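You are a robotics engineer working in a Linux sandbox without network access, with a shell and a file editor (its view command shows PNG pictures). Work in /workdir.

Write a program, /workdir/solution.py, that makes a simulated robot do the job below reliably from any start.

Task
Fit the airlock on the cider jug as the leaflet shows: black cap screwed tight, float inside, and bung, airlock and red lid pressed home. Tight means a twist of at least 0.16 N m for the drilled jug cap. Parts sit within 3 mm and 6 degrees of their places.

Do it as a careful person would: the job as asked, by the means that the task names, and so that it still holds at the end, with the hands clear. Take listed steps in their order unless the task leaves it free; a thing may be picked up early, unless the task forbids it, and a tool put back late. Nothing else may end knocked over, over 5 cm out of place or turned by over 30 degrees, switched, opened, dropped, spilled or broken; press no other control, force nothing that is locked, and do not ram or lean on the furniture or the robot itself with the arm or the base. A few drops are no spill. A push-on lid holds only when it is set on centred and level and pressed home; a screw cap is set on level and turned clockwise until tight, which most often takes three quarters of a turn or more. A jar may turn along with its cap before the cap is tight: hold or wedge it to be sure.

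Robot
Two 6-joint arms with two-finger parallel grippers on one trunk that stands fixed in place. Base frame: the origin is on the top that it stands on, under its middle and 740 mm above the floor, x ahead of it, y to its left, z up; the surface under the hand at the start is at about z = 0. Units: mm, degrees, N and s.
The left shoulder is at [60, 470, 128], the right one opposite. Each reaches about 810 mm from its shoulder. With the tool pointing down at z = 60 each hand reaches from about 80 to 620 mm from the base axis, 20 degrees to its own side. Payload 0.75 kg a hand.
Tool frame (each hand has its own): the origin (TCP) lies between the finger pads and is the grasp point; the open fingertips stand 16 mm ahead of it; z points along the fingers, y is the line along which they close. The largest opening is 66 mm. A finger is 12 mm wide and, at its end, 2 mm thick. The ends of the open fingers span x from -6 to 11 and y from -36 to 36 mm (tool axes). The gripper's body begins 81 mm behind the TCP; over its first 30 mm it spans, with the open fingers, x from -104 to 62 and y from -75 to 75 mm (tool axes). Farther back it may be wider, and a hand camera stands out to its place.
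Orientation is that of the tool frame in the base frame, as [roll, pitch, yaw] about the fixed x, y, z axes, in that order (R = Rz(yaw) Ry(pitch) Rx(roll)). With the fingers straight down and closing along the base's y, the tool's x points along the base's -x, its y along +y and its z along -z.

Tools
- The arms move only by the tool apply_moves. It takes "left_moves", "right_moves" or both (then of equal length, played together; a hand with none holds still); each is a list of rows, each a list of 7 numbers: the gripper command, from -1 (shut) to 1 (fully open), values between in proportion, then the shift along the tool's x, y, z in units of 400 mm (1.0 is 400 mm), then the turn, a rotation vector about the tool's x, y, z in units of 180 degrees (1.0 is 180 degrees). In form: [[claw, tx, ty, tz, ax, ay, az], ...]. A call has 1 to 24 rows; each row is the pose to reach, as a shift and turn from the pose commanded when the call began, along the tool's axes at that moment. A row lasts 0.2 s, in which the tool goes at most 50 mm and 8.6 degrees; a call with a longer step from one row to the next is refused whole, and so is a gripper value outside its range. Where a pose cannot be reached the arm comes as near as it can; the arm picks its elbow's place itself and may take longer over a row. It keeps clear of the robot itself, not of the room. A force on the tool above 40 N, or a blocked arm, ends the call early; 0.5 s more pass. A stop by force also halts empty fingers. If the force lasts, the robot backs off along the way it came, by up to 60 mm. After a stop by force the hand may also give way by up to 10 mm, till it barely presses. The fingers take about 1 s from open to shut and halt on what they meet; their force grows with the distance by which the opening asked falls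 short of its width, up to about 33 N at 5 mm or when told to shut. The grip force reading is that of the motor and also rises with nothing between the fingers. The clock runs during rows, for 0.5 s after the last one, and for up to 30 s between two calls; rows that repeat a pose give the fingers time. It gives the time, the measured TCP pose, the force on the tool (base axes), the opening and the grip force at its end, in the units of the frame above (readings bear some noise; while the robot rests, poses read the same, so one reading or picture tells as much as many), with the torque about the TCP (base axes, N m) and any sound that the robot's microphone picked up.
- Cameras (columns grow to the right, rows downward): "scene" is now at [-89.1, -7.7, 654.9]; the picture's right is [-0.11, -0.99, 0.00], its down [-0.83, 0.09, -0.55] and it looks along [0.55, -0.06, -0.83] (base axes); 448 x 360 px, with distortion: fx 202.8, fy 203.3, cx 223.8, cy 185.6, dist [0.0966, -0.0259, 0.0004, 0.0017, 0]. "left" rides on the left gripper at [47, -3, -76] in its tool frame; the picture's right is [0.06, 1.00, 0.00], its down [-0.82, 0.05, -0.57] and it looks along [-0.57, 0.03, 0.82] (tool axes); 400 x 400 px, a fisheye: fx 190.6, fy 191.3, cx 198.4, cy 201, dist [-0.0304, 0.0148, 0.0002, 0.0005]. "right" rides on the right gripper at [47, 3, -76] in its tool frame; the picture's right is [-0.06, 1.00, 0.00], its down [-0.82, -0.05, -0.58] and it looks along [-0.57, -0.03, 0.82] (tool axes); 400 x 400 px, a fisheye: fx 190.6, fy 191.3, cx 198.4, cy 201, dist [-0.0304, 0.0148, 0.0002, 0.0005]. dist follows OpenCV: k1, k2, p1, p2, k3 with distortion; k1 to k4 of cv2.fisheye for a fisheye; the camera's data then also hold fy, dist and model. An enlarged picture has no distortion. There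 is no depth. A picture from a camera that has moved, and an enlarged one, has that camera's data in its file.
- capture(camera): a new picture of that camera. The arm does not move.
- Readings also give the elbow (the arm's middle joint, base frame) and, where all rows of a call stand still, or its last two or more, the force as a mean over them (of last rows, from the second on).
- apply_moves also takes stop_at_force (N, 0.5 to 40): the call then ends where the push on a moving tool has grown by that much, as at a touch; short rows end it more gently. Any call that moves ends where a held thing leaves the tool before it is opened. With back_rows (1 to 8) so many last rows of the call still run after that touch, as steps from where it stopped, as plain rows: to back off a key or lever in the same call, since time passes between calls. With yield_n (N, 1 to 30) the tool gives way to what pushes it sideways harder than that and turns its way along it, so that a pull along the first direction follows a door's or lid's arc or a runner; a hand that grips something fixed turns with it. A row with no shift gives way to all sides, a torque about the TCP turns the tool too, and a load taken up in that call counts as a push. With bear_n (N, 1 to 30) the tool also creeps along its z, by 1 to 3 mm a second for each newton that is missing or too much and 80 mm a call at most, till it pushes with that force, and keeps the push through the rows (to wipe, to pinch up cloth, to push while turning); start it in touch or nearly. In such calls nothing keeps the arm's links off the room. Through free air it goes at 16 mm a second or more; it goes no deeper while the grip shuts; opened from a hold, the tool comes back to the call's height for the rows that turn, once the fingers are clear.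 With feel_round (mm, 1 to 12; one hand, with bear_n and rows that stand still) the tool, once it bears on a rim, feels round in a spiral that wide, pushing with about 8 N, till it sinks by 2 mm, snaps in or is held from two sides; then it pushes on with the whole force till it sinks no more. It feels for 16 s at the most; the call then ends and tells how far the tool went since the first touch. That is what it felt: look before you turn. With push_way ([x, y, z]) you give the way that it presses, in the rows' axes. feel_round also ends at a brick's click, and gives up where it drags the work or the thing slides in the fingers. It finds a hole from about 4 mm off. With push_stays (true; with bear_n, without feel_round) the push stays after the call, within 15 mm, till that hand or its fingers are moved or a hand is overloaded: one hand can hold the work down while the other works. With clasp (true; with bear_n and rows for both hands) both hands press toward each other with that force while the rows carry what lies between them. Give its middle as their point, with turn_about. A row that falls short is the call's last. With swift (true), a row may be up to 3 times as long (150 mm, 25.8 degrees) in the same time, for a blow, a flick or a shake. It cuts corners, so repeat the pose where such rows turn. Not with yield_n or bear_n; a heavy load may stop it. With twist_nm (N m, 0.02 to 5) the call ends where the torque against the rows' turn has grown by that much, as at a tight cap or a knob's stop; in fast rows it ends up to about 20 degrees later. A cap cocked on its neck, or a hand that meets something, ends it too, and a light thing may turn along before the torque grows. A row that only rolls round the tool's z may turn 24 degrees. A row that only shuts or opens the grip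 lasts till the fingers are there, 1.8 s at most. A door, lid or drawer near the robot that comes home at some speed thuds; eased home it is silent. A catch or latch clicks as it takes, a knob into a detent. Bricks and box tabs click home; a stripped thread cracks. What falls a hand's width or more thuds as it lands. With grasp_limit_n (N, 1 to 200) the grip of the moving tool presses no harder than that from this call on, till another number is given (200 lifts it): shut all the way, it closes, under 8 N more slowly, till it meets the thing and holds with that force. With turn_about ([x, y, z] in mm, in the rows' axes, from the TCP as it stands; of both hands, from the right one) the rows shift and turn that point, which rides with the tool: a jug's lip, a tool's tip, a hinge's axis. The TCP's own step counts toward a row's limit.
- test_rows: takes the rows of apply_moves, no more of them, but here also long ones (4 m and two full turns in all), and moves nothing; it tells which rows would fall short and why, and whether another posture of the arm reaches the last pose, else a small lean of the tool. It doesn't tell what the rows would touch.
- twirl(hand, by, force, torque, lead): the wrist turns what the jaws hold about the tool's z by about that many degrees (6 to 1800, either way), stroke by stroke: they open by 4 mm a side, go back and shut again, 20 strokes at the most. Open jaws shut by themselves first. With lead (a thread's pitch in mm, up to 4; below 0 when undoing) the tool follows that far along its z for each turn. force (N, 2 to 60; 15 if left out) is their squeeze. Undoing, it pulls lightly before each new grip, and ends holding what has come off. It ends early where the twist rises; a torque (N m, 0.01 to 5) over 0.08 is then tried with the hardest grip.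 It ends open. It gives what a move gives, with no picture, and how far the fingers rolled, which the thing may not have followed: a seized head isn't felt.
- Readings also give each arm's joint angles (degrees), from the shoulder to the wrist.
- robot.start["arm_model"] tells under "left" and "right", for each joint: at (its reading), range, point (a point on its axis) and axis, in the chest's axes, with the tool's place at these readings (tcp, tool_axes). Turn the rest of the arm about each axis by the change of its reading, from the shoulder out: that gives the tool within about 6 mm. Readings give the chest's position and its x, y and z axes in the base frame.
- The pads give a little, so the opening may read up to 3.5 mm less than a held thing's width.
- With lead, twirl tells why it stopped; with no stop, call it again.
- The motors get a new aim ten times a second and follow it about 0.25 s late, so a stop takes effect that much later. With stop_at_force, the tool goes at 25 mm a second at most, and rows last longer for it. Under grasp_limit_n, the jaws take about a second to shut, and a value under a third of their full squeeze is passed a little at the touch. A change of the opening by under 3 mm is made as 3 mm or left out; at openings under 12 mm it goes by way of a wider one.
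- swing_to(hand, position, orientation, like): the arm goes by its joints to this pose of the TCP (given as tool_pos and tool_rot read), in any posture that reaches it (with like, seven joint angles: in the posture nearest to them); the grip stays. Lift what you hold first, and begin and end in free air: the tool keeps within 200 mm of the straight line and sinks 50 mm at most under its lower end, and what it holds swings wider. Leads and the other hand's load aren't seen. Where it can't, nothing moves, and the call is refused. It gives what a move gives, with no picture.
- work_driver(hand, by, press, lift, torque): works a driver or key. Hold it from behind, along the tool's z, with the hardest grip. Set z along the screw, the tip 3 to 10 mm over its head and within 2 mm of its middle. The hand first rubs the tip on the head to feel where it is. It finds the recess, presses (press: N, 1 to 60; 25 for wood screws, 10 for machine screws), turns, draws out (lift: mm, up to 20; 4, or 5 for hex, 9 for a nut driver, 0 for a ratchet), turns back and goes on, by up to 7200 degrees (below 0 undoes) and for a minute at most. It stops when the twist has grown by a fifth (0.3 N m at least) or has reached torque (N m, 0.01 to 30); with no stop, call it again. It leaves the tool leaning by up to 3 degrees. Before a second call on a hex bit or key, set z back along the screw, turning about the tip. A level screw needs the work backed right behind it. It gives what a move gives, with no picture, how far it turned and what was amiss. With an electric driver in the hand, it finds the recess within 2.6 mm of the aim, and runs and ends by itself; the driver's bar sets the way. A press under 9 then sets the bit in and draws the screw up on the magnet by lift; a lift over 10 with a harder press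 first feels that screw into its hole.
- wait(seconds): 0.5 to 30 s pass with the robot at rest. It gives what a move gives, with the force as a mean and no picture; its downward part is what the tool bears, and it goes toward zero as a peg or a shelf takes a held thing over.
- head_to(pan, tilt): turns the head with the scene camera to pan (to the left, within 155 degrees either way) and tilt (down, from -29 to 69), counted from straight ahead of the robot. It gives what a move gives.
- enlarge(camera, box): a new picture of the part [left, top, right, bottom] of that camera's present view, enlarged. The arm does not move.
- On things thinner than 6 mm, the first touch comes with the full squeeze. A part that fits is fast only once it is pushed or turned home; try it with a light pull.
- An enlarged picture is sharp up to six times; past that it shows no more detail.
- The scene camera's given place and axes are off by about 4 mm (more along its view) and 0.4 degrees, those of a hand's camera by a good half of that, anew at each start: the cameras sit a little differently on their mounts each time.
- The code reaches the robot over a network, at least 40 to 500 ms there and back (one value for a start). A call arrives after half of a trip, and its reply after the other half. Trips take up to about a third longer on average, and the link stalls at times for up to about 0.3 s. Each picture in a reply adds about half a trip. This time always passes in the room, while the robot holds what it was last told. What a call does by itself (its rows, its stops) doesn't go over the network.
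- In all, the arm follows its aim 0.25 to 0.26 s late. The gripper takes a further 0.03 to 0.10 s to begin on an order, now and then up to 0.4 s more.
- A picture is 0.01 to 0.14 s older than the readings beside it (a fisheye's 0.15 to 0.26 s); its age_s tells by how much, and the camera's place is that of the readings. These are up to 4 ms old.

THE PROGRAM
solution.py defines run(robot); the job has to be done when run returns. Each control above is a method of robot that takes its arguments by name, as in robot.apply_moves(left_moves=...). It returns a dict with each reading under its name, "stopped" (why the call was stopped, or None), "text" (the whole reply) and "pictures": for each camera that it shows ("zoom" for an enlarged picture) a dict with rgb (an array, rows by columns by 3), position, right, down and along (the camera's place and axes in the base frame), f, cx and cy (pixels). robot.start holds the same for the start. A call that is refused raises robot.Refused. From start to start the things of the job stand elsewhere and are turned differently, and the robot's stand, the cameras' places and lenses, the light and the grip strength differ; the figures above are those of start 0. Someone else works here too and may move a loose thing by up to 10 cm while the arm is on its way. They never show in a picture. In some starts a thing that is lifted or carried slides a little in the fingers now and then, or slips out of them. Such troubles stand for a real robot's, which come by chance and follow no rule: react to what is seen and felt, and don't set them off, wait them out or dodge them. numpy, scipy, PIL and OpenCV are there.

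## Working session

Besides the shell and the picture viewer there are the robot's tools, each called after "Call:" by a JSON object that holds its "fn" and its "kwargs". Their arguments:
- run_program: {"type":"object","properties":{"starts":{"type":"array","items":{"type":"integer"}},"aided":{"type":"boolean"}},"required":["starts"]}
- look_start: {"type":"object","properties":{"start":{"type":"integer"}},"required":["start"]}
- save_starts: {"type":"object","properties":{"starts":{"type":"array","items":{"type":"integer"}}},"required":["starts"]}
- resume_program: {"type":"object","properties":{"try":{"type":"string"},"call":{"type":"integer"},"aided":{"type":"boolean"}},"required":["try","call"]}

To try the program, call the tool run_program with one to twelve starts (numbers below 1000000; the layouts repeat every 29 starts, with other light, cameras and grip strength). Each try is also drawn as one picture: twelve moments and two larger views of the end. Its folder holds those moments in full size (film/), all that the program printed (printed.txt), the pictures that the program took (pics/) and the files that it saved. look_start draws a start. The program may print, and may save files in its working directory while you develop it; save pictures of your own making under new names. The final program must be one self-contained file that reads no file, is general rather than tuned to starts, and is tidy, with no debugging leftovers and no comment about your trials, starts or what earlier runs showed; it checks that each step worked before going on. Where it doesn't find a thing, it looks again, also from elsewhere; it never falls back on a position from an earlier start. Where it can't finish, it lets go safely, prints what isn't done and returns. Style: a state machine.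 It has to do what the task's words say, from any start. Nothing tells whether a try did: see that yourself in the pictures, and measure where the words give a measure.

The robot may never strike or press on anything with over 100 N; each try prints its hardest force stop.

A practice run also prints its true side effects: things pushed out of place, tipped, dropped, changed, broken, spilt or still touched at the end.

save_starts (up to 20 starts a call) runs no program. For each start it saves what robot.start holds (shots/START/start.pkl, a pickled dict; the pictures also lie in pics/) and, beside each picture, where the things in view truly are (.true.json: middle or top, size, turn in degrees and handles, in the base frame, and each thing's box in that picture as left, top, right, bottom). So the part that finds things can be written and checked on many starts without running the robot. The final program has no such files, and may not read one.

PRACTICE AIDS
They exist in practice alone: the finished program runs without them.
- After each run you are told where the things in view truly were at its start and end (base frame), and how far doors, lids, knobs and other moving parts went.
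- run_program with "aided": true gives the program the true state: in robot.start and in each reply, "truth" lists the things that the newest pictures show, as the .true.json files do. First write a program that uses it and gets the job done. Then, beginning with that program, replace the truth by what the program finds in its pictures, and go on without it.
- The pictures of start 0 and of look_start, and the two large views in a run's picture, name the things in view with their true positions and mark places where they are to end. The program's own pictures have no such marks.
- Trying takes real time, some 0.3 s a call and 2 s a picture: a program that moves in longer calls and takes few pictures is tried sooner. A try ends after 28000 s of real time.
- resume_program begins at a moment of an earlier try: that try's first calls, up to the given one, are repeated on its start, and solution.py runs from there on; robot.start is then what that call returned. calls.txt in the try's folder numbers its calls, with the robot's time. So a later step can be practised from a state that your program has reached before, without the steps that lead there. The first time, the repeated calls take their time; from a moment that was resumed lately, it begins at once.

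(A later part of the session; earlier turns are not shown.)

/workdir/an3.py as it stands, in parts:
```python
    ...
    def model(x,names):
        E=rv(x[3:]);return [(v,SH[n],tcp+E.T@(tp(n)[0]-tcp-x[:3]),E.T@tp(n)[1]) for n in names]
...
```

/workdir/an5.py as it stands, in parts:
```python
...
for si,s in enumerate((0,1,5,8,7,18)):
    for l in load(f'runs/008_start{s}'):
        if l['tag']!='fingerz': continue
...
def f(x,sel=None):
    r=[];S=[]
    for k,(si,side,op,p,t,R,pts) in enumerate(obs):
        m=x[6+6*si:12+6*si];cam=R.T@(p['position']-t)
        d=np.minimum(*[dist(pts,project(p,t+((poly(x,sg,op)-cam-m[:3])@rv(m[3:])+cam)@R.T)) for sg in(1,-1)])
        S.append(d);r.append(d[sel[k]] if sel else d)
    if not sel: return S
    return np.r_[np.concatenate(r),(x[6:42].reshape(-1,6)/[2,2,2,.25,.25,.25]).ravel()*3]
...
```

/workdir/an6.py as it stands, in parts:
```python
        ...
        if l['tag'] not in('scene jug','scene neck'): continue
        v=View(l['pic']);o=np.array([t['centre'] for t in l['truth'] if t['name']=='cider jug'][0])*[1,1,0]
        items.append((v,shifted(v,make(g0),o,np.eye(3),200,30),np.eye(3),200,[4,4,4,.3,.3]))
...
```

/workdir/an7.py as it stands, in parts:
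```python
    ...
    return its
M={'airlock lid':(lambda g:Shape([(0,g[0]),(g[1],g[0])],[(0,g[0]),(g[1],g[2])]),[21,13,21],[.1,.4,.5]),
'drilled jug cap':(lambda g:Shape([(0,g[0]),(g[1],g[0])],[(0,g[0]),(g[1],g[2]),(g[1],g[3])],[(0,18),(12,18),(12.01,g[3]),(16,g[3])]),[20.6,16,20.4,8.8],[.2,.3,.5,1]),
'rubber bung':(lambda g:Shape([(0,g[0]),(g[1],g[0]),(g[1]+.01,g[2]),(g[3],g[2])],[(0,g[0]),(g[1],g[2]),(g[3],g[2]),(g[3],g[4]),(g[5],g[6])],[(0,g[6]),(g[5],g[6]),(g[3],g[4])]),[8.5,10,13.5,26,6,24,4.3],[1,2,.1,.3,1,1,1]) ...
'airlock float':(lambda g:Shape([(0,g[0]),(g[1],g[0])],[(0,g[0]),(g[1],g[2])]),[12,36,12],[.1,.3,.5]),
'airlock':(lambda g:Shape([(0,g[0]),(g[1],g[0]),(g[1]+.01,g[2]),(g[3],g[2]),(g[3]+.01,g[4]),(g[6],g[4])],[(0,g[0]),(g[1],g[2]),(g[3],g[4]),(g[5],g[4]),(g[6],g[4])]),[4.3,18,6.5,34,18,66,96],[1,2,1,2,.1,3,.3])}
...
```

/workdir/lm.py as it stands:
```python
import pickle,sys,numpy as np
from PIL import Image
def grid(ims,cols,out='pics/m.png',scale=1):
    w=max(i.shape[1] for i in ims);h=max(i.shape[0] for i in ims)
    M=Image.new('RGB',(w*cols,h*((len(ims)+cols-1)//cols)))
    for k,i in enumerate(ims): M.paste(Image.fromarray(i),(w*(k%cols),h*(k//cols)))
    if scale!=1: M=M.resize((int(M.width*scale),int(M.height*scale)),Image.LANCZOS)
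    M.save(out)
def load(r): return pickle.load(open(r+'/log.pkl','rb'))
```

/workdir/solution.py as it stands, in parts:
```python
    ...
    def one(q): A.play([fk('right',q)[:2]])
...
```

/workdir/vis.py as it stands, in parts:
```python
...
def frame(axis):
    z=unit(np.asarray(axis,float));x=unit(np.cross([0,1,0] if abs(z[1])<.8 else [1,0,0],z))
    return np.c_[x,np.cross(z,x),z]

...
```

View /workdir/pics/a.png

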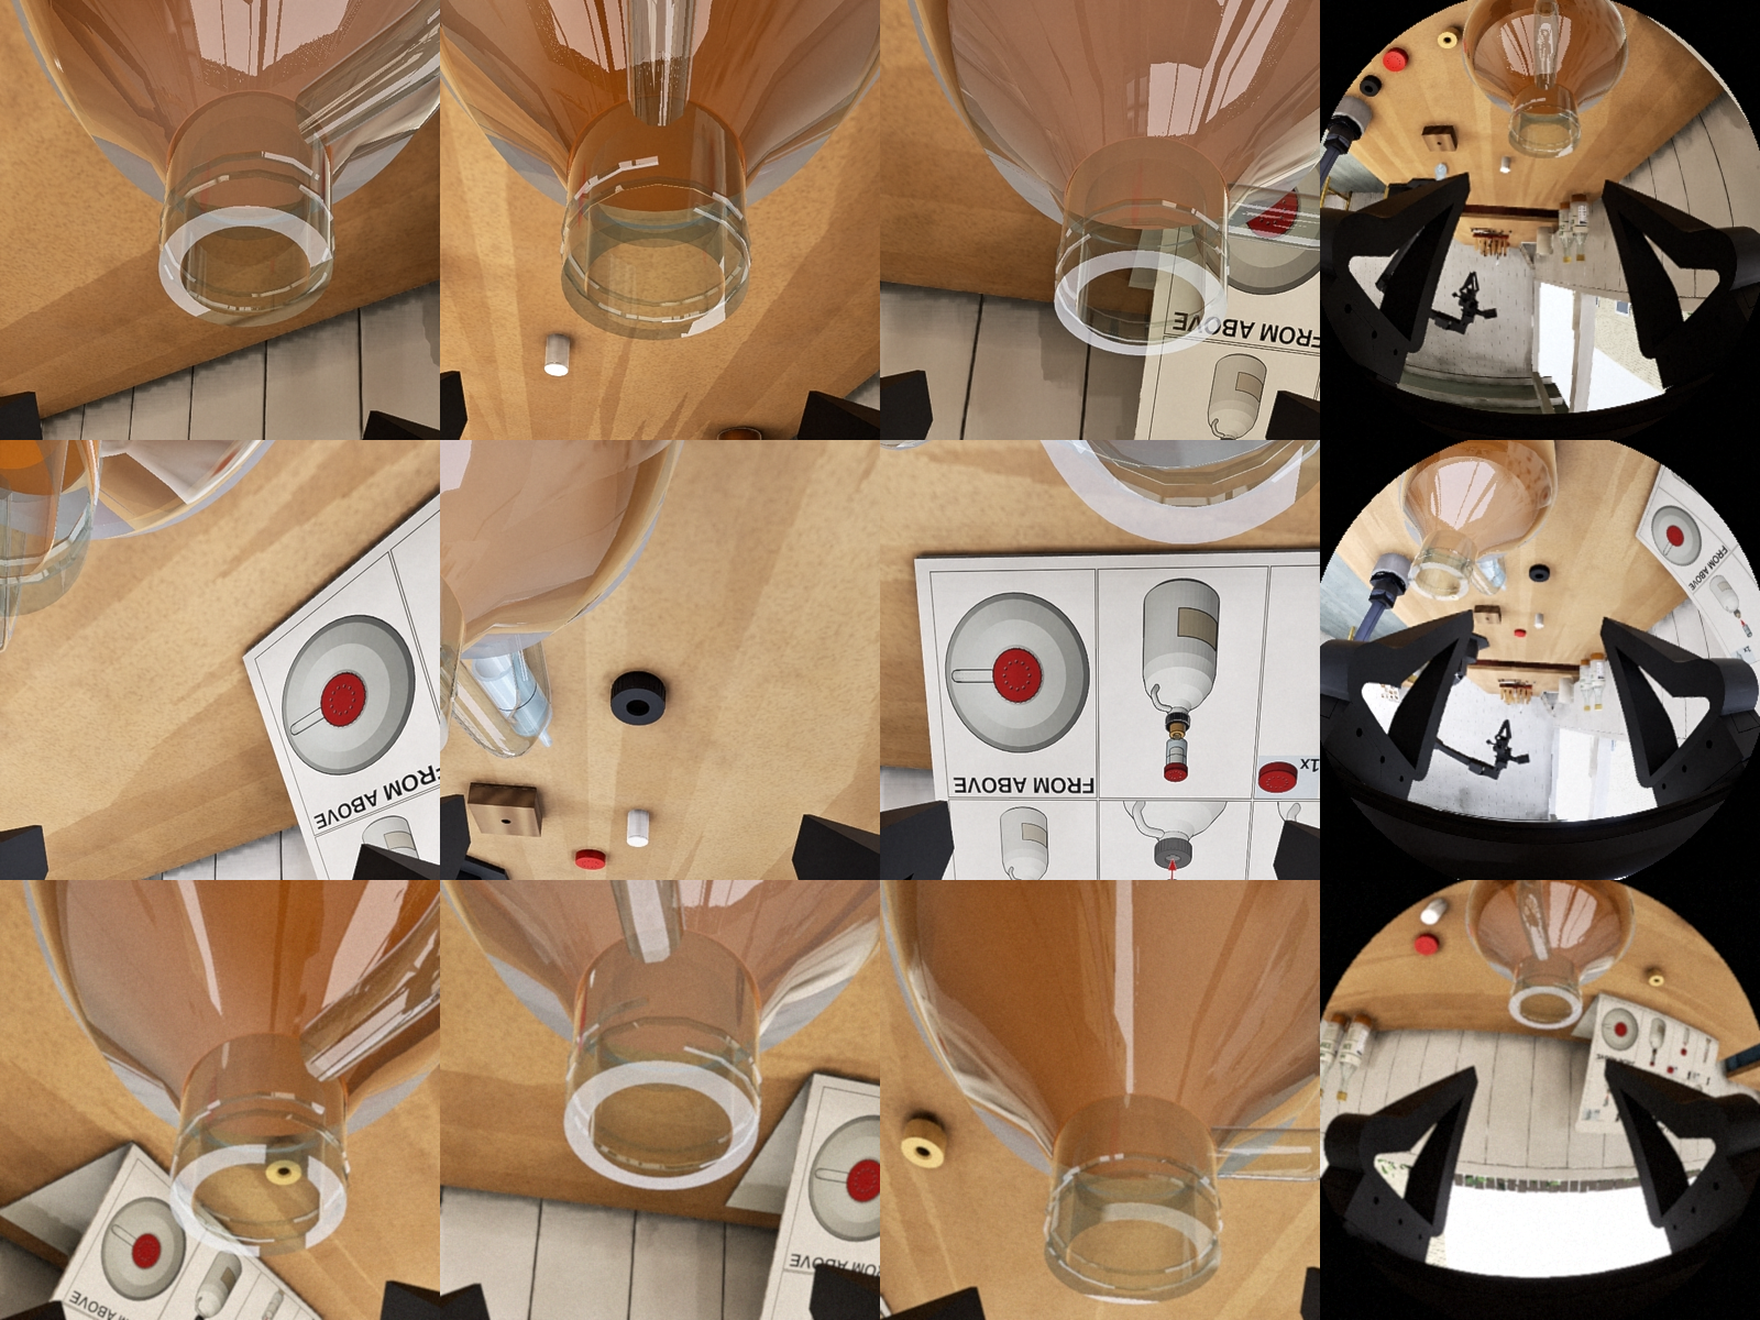

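View /workdir/pics/c.png

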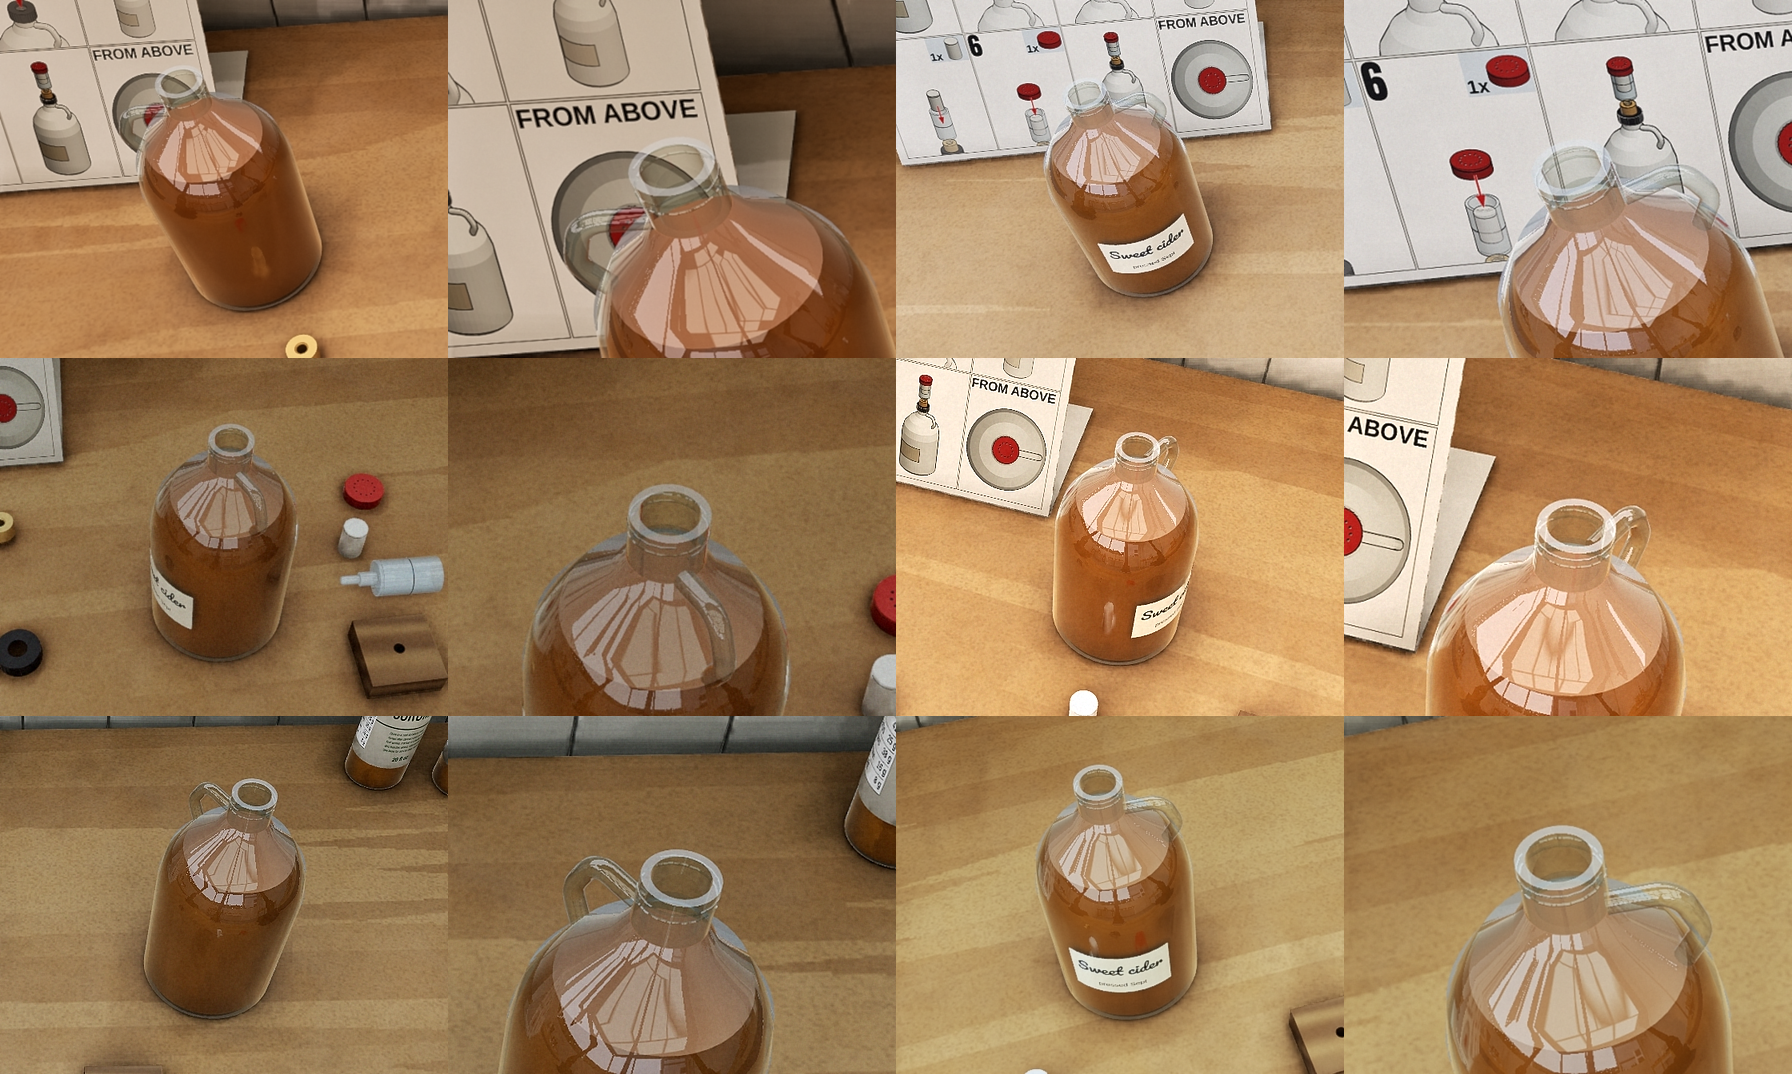

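```bash
mkdir -p /workdir/src && cd /workdir/src && cat > a_geometry.py <<'EOF'
"""Fit an airlock on a cider jug: cap, bung, airlock, float and lid, in the leaflet's order.

Lengths are in mm, angles in degrees, forces in N. A pose is a 4 x 4 matrix. The frame of a
thing has its origin in the middle of its lower end, and its z along its axis.
"""
from dataclasses import dataclass

import cv2
import numpy as np
from scipy.spatial.transform import Rotation

UP = np.array([0., 0., 1.])
inv, norm = np.linalg.inv, np.linalg.norm


class Trouble(Exception):
    """A step did not work out; the message tells how."""


# ---------------------------------------------------------------- geometry

def unit(vectors):
    return vectors / norm(vectors, axis=-1, keepdims=True)


def turn(vector):
    return Rotation.from_rotvec(np.radians(vector)).as_matrix()


def turn_of(rotation):
    return np.degrees(Rotation.from_matrix(rotation).as_rotvec())


def about(axis, angle):
    """Rotations about 'y' or 'z', one for each angle."""
    c, s = np.cos(np.radians(angle)), np.sin(np.radians(angle))
    o, i = np.zeros_like(c), np.ones_like(c)
    rows = [[c, o, s], [o, i, o], [-s, o, c]] if axis == 'y' else [[c, -s, o], [s, c, o], [o, o, i]]
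    return np.moveaxis(np.array(rows), (0, 1), (-2, -1))


def pose(position=(0, 0, 0), rotation=np.eye(3)):
    shape = np.broadcast_shapes(np.shape(position)[:-1], np.shape(rotation)[:-2])
    result = np.zeros(shape + (4, 4))
    result[..., :3, :3], result[..., :3, 3], result[..., 3, 3] = rotation, position, 1
    return result


def spin(angle):
    return pose(rotation=about('z', angle))


def raised(poses, height):
    return pose(np.multiply.outer(height, UP)) @ poses


def put(poses, points):
    """Points, given in the frame of each pose, in the outer frame."""
    return np.atleast_2d(points) @ np.swapaxes(poses[..., :3, :3], -1, -2) + poses[..., None, :3, 3]


def nudged(start, change, pivot):
    """A pose shifted by change[:3] and tilted by change[3:5] about a point on its axis."""
    tilt = pose(pivot * UP, turn([change[3], change[4], 0])) @ pose(-pivot * UP)
    return pose(change[:3]) @ start @ tilt


def angle_between(a, b):
    return np.degrees(np.arccos(np.clip(unit(a) @ unit(b), -1, 1)))


def grid(*axes):
    return np.stack(np.meshgrid(*axes, indexing='ij'), -1).reshape(-1, len(axes)).astype(float)


def span(reach, step):
    return step * np.arange(-(reach // step), reach // step + 1)


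EOF
cat > b_shapes.py <<'EOF'
# ---------------------------------------------------------------- the things

class Shape:
    """A body of revolution. Its outer profile, its bore and its rings are (height, radius) pairs."""

    def __init__(self, outer, rings, bore=((0, 0),)):
        self.outer, self.rings, self.bore = np.array(outer, float), rings, np.array(bore, float)
        self.sides = [(a, b) for a, b in zip(outer, outer[1:]) if b[0] - a[0] > 2]
        self.top, self.radius = self.outer[-1, 0], self.outer[:, 1].max()
        self.middle = (self.outer[0, 0] + self.top) / 2

    def hides(self, points, eye):
        """Which points the body hides from the eye; all in its own frame."""
        depths = np.r_[np.arange(.5, 8, .75), np.arange(8, 2 * self.radius + self.top - self.outer[0, 0], 2.)]
        rays = points[:, None] + unit(eye - points)[:, None] * depths[:, None]
        z, r = rays[..., 2], np.hypot(rays[..., 0], rays[..., 1])
        outer = np.minimum(*[np.interp(z + skin, *self.outer.T, left=0, right=0) for skin in (-.25, .25)])
        bore = np.maximum(*[np.interp(z + skin, *self.bore.T) for skin in (-.25, .25)])
        return ((r < outer - .25) & (r > bore + .25 * (bore > 0))).any(1)

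    def edges(self, eye, step):
        """Points and tangents of the rings and flanks that the eye sees."""
        points, tangents = [], []
        for z, r in self.rings:
            a = np.linspace(0, 2 * np.pi, int(np.clip(2 * np.pi * r / step, 12, 140)), endpoint=False)
            points.append(np.c_[r * np.cos(a), r * np.sin(a), z + 0 * a])
            tangents.append(np.c_[-np.sin(a), np.cos(a), 0 * a])
        for (z0, r0), (z1, r1) in self.sides:
            grazing = (r0 + (r1 - r0) / (z1 - z0) * (eye[2] - z0)) / max(norm(eye[:2]), 1e-6)
            for way in (-1, 1) if abs(grazing) < 1 else ():
                a = np.arctan2(eye[1], eye[0]) + way * np.arccos(grazing)
                ends = np.array([[r * np.cos(a), r * np.sin(a), z] for z, r in ((z0, r0), (z1, r1))])
                line, tangent = dotted(*ends, step)
                points.append(line)
                tangents.append(tangent)
        points, tangents = np.concatenate(points), np.concatenate(tangents)
        seen = ~self.hides(points, eye)
        return points[seen], tangents[seen]


class Fingers:
    """The outline of the two fingertips, in the tool frame."""
    CORNERS = np.array([(16, 16.8, -20), (8.6, 1.5, 16), (8.6, 0, 16), (-1.4, 0, 16), (-14.2, 3.6, -20)])
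    middle = 0

    def __init__(self, opening):
        self.lines = [(self.CORNERS + [0, opening / 2, 0]) * [1, way, 1] for way in (-1, 1)]

    def edges(self, eye, step):
        parts = [dotted(a, b, step) for line in self.lines for a, b in zip(line, line[1:])]
        return [np.concatenate(column) for column in zip(*parts)]


def dotted(start, end, step):
    count = int(np.clip(norm(end - start) / step, 2, 50))
    along = (np.arange(count)[:, None] + .5) / count
    return start + (end - start) * along, np.tile(unit(end - start), (count, 1))


@dataclass(eq=False)
class Thing:
    name: str
    shape: Shape
    seat: float = 0      # height of its lower end over the table when it is fitted
    entry: float = 0     # how far over its seat it can first meet what lies beneath
    low: float = 0       # how far down it the fingertips reach when it stands
    waist: float = 0     # where the pads take it when it lies
    fixing: str = ''     # the state that makes it fast


JUG = Thing('jug', Shape([(0, 61.8), (3, 63), (128, 63), (159, 57.5), (182, 42), (206.5, 16.6), (232, 16.9)],
                         [(0, 61.8), (206.5, 16.4), (232, 17.15), (232, 13)], [(205, 0), (206, 13)]))
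NECK = Shape([(182, 42), (206.5, 16.6), (232, 16.9)], [(206.5, 16.4), (232, 17.15), (232, 13)], [(205, 0), (206, 13)])
CAP = Thing('black cap', Shape([(0, 21), (16, 21)], [(0, 21), (16, 21), (16, 9.15)], [(12.5, 18), (12.6, 9.15)]),
            seat=219, entry=13, low=4, waist=8, fixing='screw')
BUNG = Thing('bung', Shape([(0, 8.9), (10, 8.9), (10.01, 13.5), (26, 13.5)],
                           [(0, 8.9), (10, 13.5), (26, 13.5), (26, 6.1), (24.5, 4.5)], [(24.5, 4.5), (26, 6.1)]),
             seat=225, entry=10, low=13, waist=21, fixing='press')
AIRLOCK = Thing('airlock', Shape([(0, 4.4), (18.3, 4.4), (18.31, 6.9), (34.3, 6.9), (34.31, 18), (96, 18)],
                                 [(1, 4.4), (18.3, 6.9), (34.3, 18), (66.5, 18), (96, 18)]),
                seat=233, entry=18, low=50, waist=58, fixing='press')
FLOAT = Thing('float', Shape([(0, 12), (36, 12)], [(0, 12), (36, 12)]),
              seat=283, entry=46, low=25, waist=30, fixing='let_in')
LID = Thing('red lid', Shape([(0, 21), (13, 21)], [(0, 21), (13, 21)]),
            seat=319, entry=10, low=2.5, waist=7, fixing='press')
PARTS = [CAP, BUNG, AIRLOCK, FLOAT, LID]


EOF
cat > c_vision.py <<'EOF'
# ---------------------------------------------------------------- seeing

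def camera_of(picture):
    return pose(picture['position'], np.column_stack([picture[key] for key in ('right', 'down', 'along')]))


class View:
    """A picture, and the pose of its camera in whatever frame the work is done in."""

    def __init__(self, picture, camera, scale=1.):
        self.picture, self.camera, self.eye, self.scale = picture, camera, camera[:3, 3], scale
        self.rgb = cv2.resize(picture['rgb'], None, fx=scale, fy=scale, interpolation=cv2.INTER_AREA)
        smooth = cv2.GaussianBlur(self.rgb.astype(np.float32), (0, 0), .9)
        level = cv2.GaussianBlur(smooth.mean(2), (0, 0), 2)[..., None] + 40
        self.gradient = [cv2.Sobel(smooth, -1, *order) / 8 / level for order in ((1, 0), (0, 1))]

    def pixels(self, points):
        lens = self.picture
        x, y, z = np.moveaxis((points - self.eye) @ self.camera[:3, :3], -1, 0)
        if lens.get('model') == 'fisheye':
            r = np.hypot(x, y) + 1e-9
            angle = np.arctan2(r, z)
            stretch = angle * np.polyval([*lens['dist'][::-1], 1], angle ** 2) / r
            x, y = x * stretch, y * stretch
        else:
            k1, k2, p1, p2, k3 = lens.get('dist', np.zeros(5))
            x, y = x / np.maximum(z, 1), y / np.maximum(z, 1)
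            r2 = x * x + y * y
            stretch = np.polyval([k3, k2, k1, 1], np.minimum(r2, 2.2))
            x, y = (x * stretch + 2 * p1 * x * y + p2 * (r2 + 2 * x * x),
                    y * stretch + 2 * p2 * x * y + p1 * (r2 + 2 * y * y))
        pixels = np.stack([lens['cx'] + lens['f'] * x, lens['cy'] + lens.get('fy', lens['f']) * y], -1)
        return (pixels + .5) * self.scale - .5

    def shows(self, pixels):
        inside = ((pixels > 2) & (pixels < np.array(self.rgb.shape[1::-1]) - 3)).all(-1)
        if self.picture.get('model') == 'fisheye':
            inside &= norm(pixels - len(self.rgb) / 2, axis=-1) < .48 * len(self.rgb)
        return inside

    def pixels_per_mm(self, point):
        return self.scale * self.picture['f'] / max((point - self.eye) @ self.camera[:3, 2], .5 * norm(point - self.eye))

    @staticmethod
    def sample(image, pixels):
        return cv2.remap(image, pixels.astype(np.float32), None, cv2.INTER_LINEAR)

    def outline(self, shape, where, others=(), spacing=4):
        """The points of a shape's edges that show, with their pixels and the edges' normals there."""
        step = spacing / self.pixels_per_mm(put(where, shape.middle * UP)[0])
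        points, tangents = shape.edges(put(inv(where), self.eye)[0], step)
        pixels = self.pixels(put(where, points))
        along = unit(self.pixels(put(where, points + .1 * tangents)) - pixels + 1e-9)
        seen = self.shows(pixels)
        for other, place in others:
            seen &= ~other.hides(put(inv(place) @ where, points), put(inv(place), self.eye)[0])
        return points[seen], pixels[seen], along[seen, ::-1] * [-1, 1]

    @staticmethod
    def contrast(gx, gy, nx, ny):
        """The part of the colour gradient that runs along a normal rather than across it."""
        return np.maximum(norm(gx * nx + gy * ny, axis=-1) - norm(gy * nx - gx * ny, axis=-1), 0)

    def scan(self, shape, where, shifts, step, covers=()):
        """How well the outline meets edges at each shift of its pose; the shifts lie `step` apart."""
        scale = min(1., 3 / step / self.pixels_per_mm(put(where, shape.middle * UP)[0]))
        coarse = View(self.picture, self.camera, scale)
        points, _, normals = coarse.outline(shape, where, covers, 2.5)
        if len(points) < 8:
            return np.zeros(len(shifts))
        maps = []
        for a in np.arange(12) * np.pi / 12:
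            edge = self.contrast(*coarse.gradient, np.cos(a), np.sin(a)).astype(np.float32) ** 2
            maps.append(cv2.GaussianBlur(cv2.dilate(edge / (edge + .02 ** 2), np.ones((2, 2))), (0, 0), .8))
        way = np.round(np.arctan2(normals[:, 1], normals[:, 0]) * 12 / np.pi).astype(int) % 12
        pixels = coarse.pixels(put(where, points) + shifts[:, None])
        shown = coarse.shows(pixels)
        column, row = np.moveaxis((pixels + 1).astype(int) * shown[..., None], -1, 0)
        return (np.array(maps)[way, row, column] * shown).mean(1)

    def nearest_edges(self, pixels, normals, width):
        """How far along each normal the likeliest edge lies, and how surely it is one."""
        steps = span(np.ceil(2.5 * width + 1), .5)
        track = pixels[:, None] + normals[:, None] * steps[:, None]
        edge = self.contrast(*[self.sample(g, track) for g in self.gradient], *normals.T[..., None, None])
        before, here, after = edge[:, :-2], edge[:, 1:-1], edge[:, 2:]
        sure = ((here > before) & (here >= after)) * here ** 2 / (here ** 2 + .015 ** 2)
        offset = steps[1:-1] + .25 * np.clip((before - after) / np.minimum(before - 2 * here + after, -1e-9), -1, 1)
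        best = (sure * here ** .25 * np.exp(-.5 * (steps[1:-1] / 1.3 / width) ** 2)).argmax(1)
        return offset[np.arange(len(best)), best], sure[np.arange(len(best)), best]

    def align(self, model, spread, start=None, covers=(), widths=(6, 4, 3, 2, 1.5, 1, 1)):
        """Fit the numbers of a model, which gives (shape, pose) pairs, to the picture's edges.

        Gives the numbers and, for each shape, the share of its outline that lies on an edge.
        """
        numbers = np.zeros(len(spread)) if start is None else np.array(start, float)
        prior = np.diag(np.array(spread, float) ** -2)
        for width in widths:
            items, varied = model(numbers), [model(numbers + .01 * e) for e in np.eye(len(numbers))]
            rows = []
            for i, (shape, where) in enumerate(items):
                points, pixels, normals = self.outline(shape, where, [*covers, *items[:i], *items[i + 1:]])
                if len(points) < 8:
                    return numbers, np.zeros(len(items))
                slopes = [((self.pixels(put(v[i][1], points)) - pixels) * normals).sum(1) / .01 for v in varied]
                rows.append((np.transpose(slopes), *self.nearest_edges(pixels, normals, width)))
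            slope, offset, sure = map(np.concatenate, zip(*rows))
            change = np.zeros(len(numbers))
            for slack in (3, 2, 1, 1, 1, 1):
                weight = sure / 4 / (1 + ((offset - slope @ change) / (.7 * width * slack)) ** 2) ** 2
                change = np.linalg.solve(slope.T * weight @ slope + prior, slope.T * weight @ offset - prior @ numbers)
            numbers = numbers + change
        return numbers, np.array([np.mean(s * (np.abs(o - j @ change) < 1.5)) for j, o, s in rows])

    def locate(self, shape, guess, reach, tilt, covers=()):
        """The pose of a shape within `reach` (mm along each axis) of a guess, and the quality of the fit."""
        step = max(1.5, np.prod(reach) ** (1 / 3) / 6)
        shifts = grid(*[span(r, step) for r in reach])
        scores = self.scan(shape, guess, shifts, step, covers)
        fits = []
        for _ in range(3):
            shift = shifts[scores.argmax()]
            scores = np.where(norm(shifts - shift, axis=1) < 2.5 * step, -1, scores)
            numbers, (quality,) = self.align(lambda x: [(shape, nudged(guess, x, shape.middle))],
                                             [*reach, tilt, tilt], [*shift, 0, 0], covers)
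            fits.append((nudged(guess, numbers, shape.middle), quality))
        return max(fits, key=lambda fit: fit[1])


EOF
cd /workdir && cat > build.sh <<'EOF'
#!/bin/sh
cd /workdir && cat src/[a-z]_*.py > airlock.py && python3 -m py_compile airlock.py
EOF
chmod +x build.sh && ./build.sh && cat > dv.py <<'EOF'
from airlock import *
from lm import load,grid as tiles
import time,pickle,sys,glob
np.set_printoptions(precision=2,suppress=True,linewidth=220)
def draw(view,items,scale=1.5,covers=(),gamma=.8):
    im=cv2.resize((255*(view.rgb/255)**gamma).astype(np.uint8),None,fx=scale,fy=scale,interpolation=cv2.INTER_CUBIC)
    for i,(shape,T) in enumerate(items):
        P,U,N=view.outline(shape,T,[*covers,*items[:i],*items[i+1:]] if not isinstance(shape,Fingers) else (),6)
        for u in U: cv2.circle(im,tuple(int(k) for k in np.round((u+.5)*scale-.5)),1,[(0,255,0),(0,0,255),(255,0,255)][i%3],-1)
    return im
def label(im,t):
    cv2.putText(im,t,(4,16),0,.5,(0,0,0),3);cv2.putText(im,t,(4,16),0,.5,(255,255,0),1);return im
NAMES={'cider jug':JUG,'drilled jug cap':CAP,'rubber bung':BUNG,'airlock':AIRLOCK,'airlock float':FLOAT,'airlock lid':LID}
def truepose(t):
    R=about('z',t['yaw'])@about('y',-t['tilt']) if t['tilt']>20 else np.eye(3)
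    return pose(np.array(t['centre'])-R[:,2]*t['size'][2]/2,R)
EOF
cat > t1.py <<'EOF'
from dv import *
ims=[]
for s in (0,5,8,18):
    L=load(f'runs/008_start{s}');J=[t for l in L for t in (l['truth'] or []) if t['name']=='cider jug'][-1]
    for l in L:
        if l['tag']!='jugz': continue
        v=View(l['pic'],camera_of(l['pic']));t=time.time()
        T,q=v.locate(NECK,truepose(J),(20,20,15),3)
        print(s,put(T,232*UP)[0]-put(truepose(J),232*UP)[0],T[:3,2]*57.3,round(q,2),round(time.time()-t,2));ims.append(label(draw(v,[(NECK,T)],1.2),f'{q:.2f}'))
tiles(ims,4)
EOF
python3 t1.py
```

```text
0 [-0.53  7.24 -5.58] [ 1.71 -1.54 57.25] 0.9 0.07
0 [ 0.77  6.26 -6.12] [ 1.23 -1.72 57.26] 0.85 0.08
0 [-0.72  4.1  -2.02] [ 1.41 -0.77 57.28] 0.79 0.08
0 [ 3.35  7.95 -3.05] [ 0.9  -1.69 57.27] 0.85 0.09
5 [-8.41  6.72  4.78] [ 3.35 -4.58 57.02] 0.68 0.07
5 [-5.14  3.88  4.51] [ 3.78 -5.   56.96] 0.77 0.09
5 [-5.26  0.05 -8.01] [ 3.02 -4.82 57.02] 0.76 0.09
5 [-3.54  4.53 12.03] [ 2.71 -3.66 57.12] 0.62 0.08
8 [ 3.43 -8.64 -6.81] [ 0.08  3.99 57.16] 0.91 0.07
8 [ 3.81 -6.45 -7.11] [ 0.16  3.64 57.18] 0.9 0.09
8 [ 7.53 -8.88 -1.49] [ 0.07  3.81 57.17] 0.84 0.08
8 [-0.54 -3.56 -5.6 ] [-0.22 -2.53 57.24] 0.67 0.09
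18 [ 0.34  0.3  -4.2 ] [ 1.63 -0.27 57.28] 0.77 0.07
18 [ 1.27  0.55 -4.75] [ 1.93 -0.65 57.26] 0.73 0.07
18 [ 2.63 -0.44 -2.71] [-0.26 -2.2  57.26] 0.87 0.09
18 [ 0.1   0.   -4.98] [ 2.81  1.37 57.21] 0.75 0.09
```

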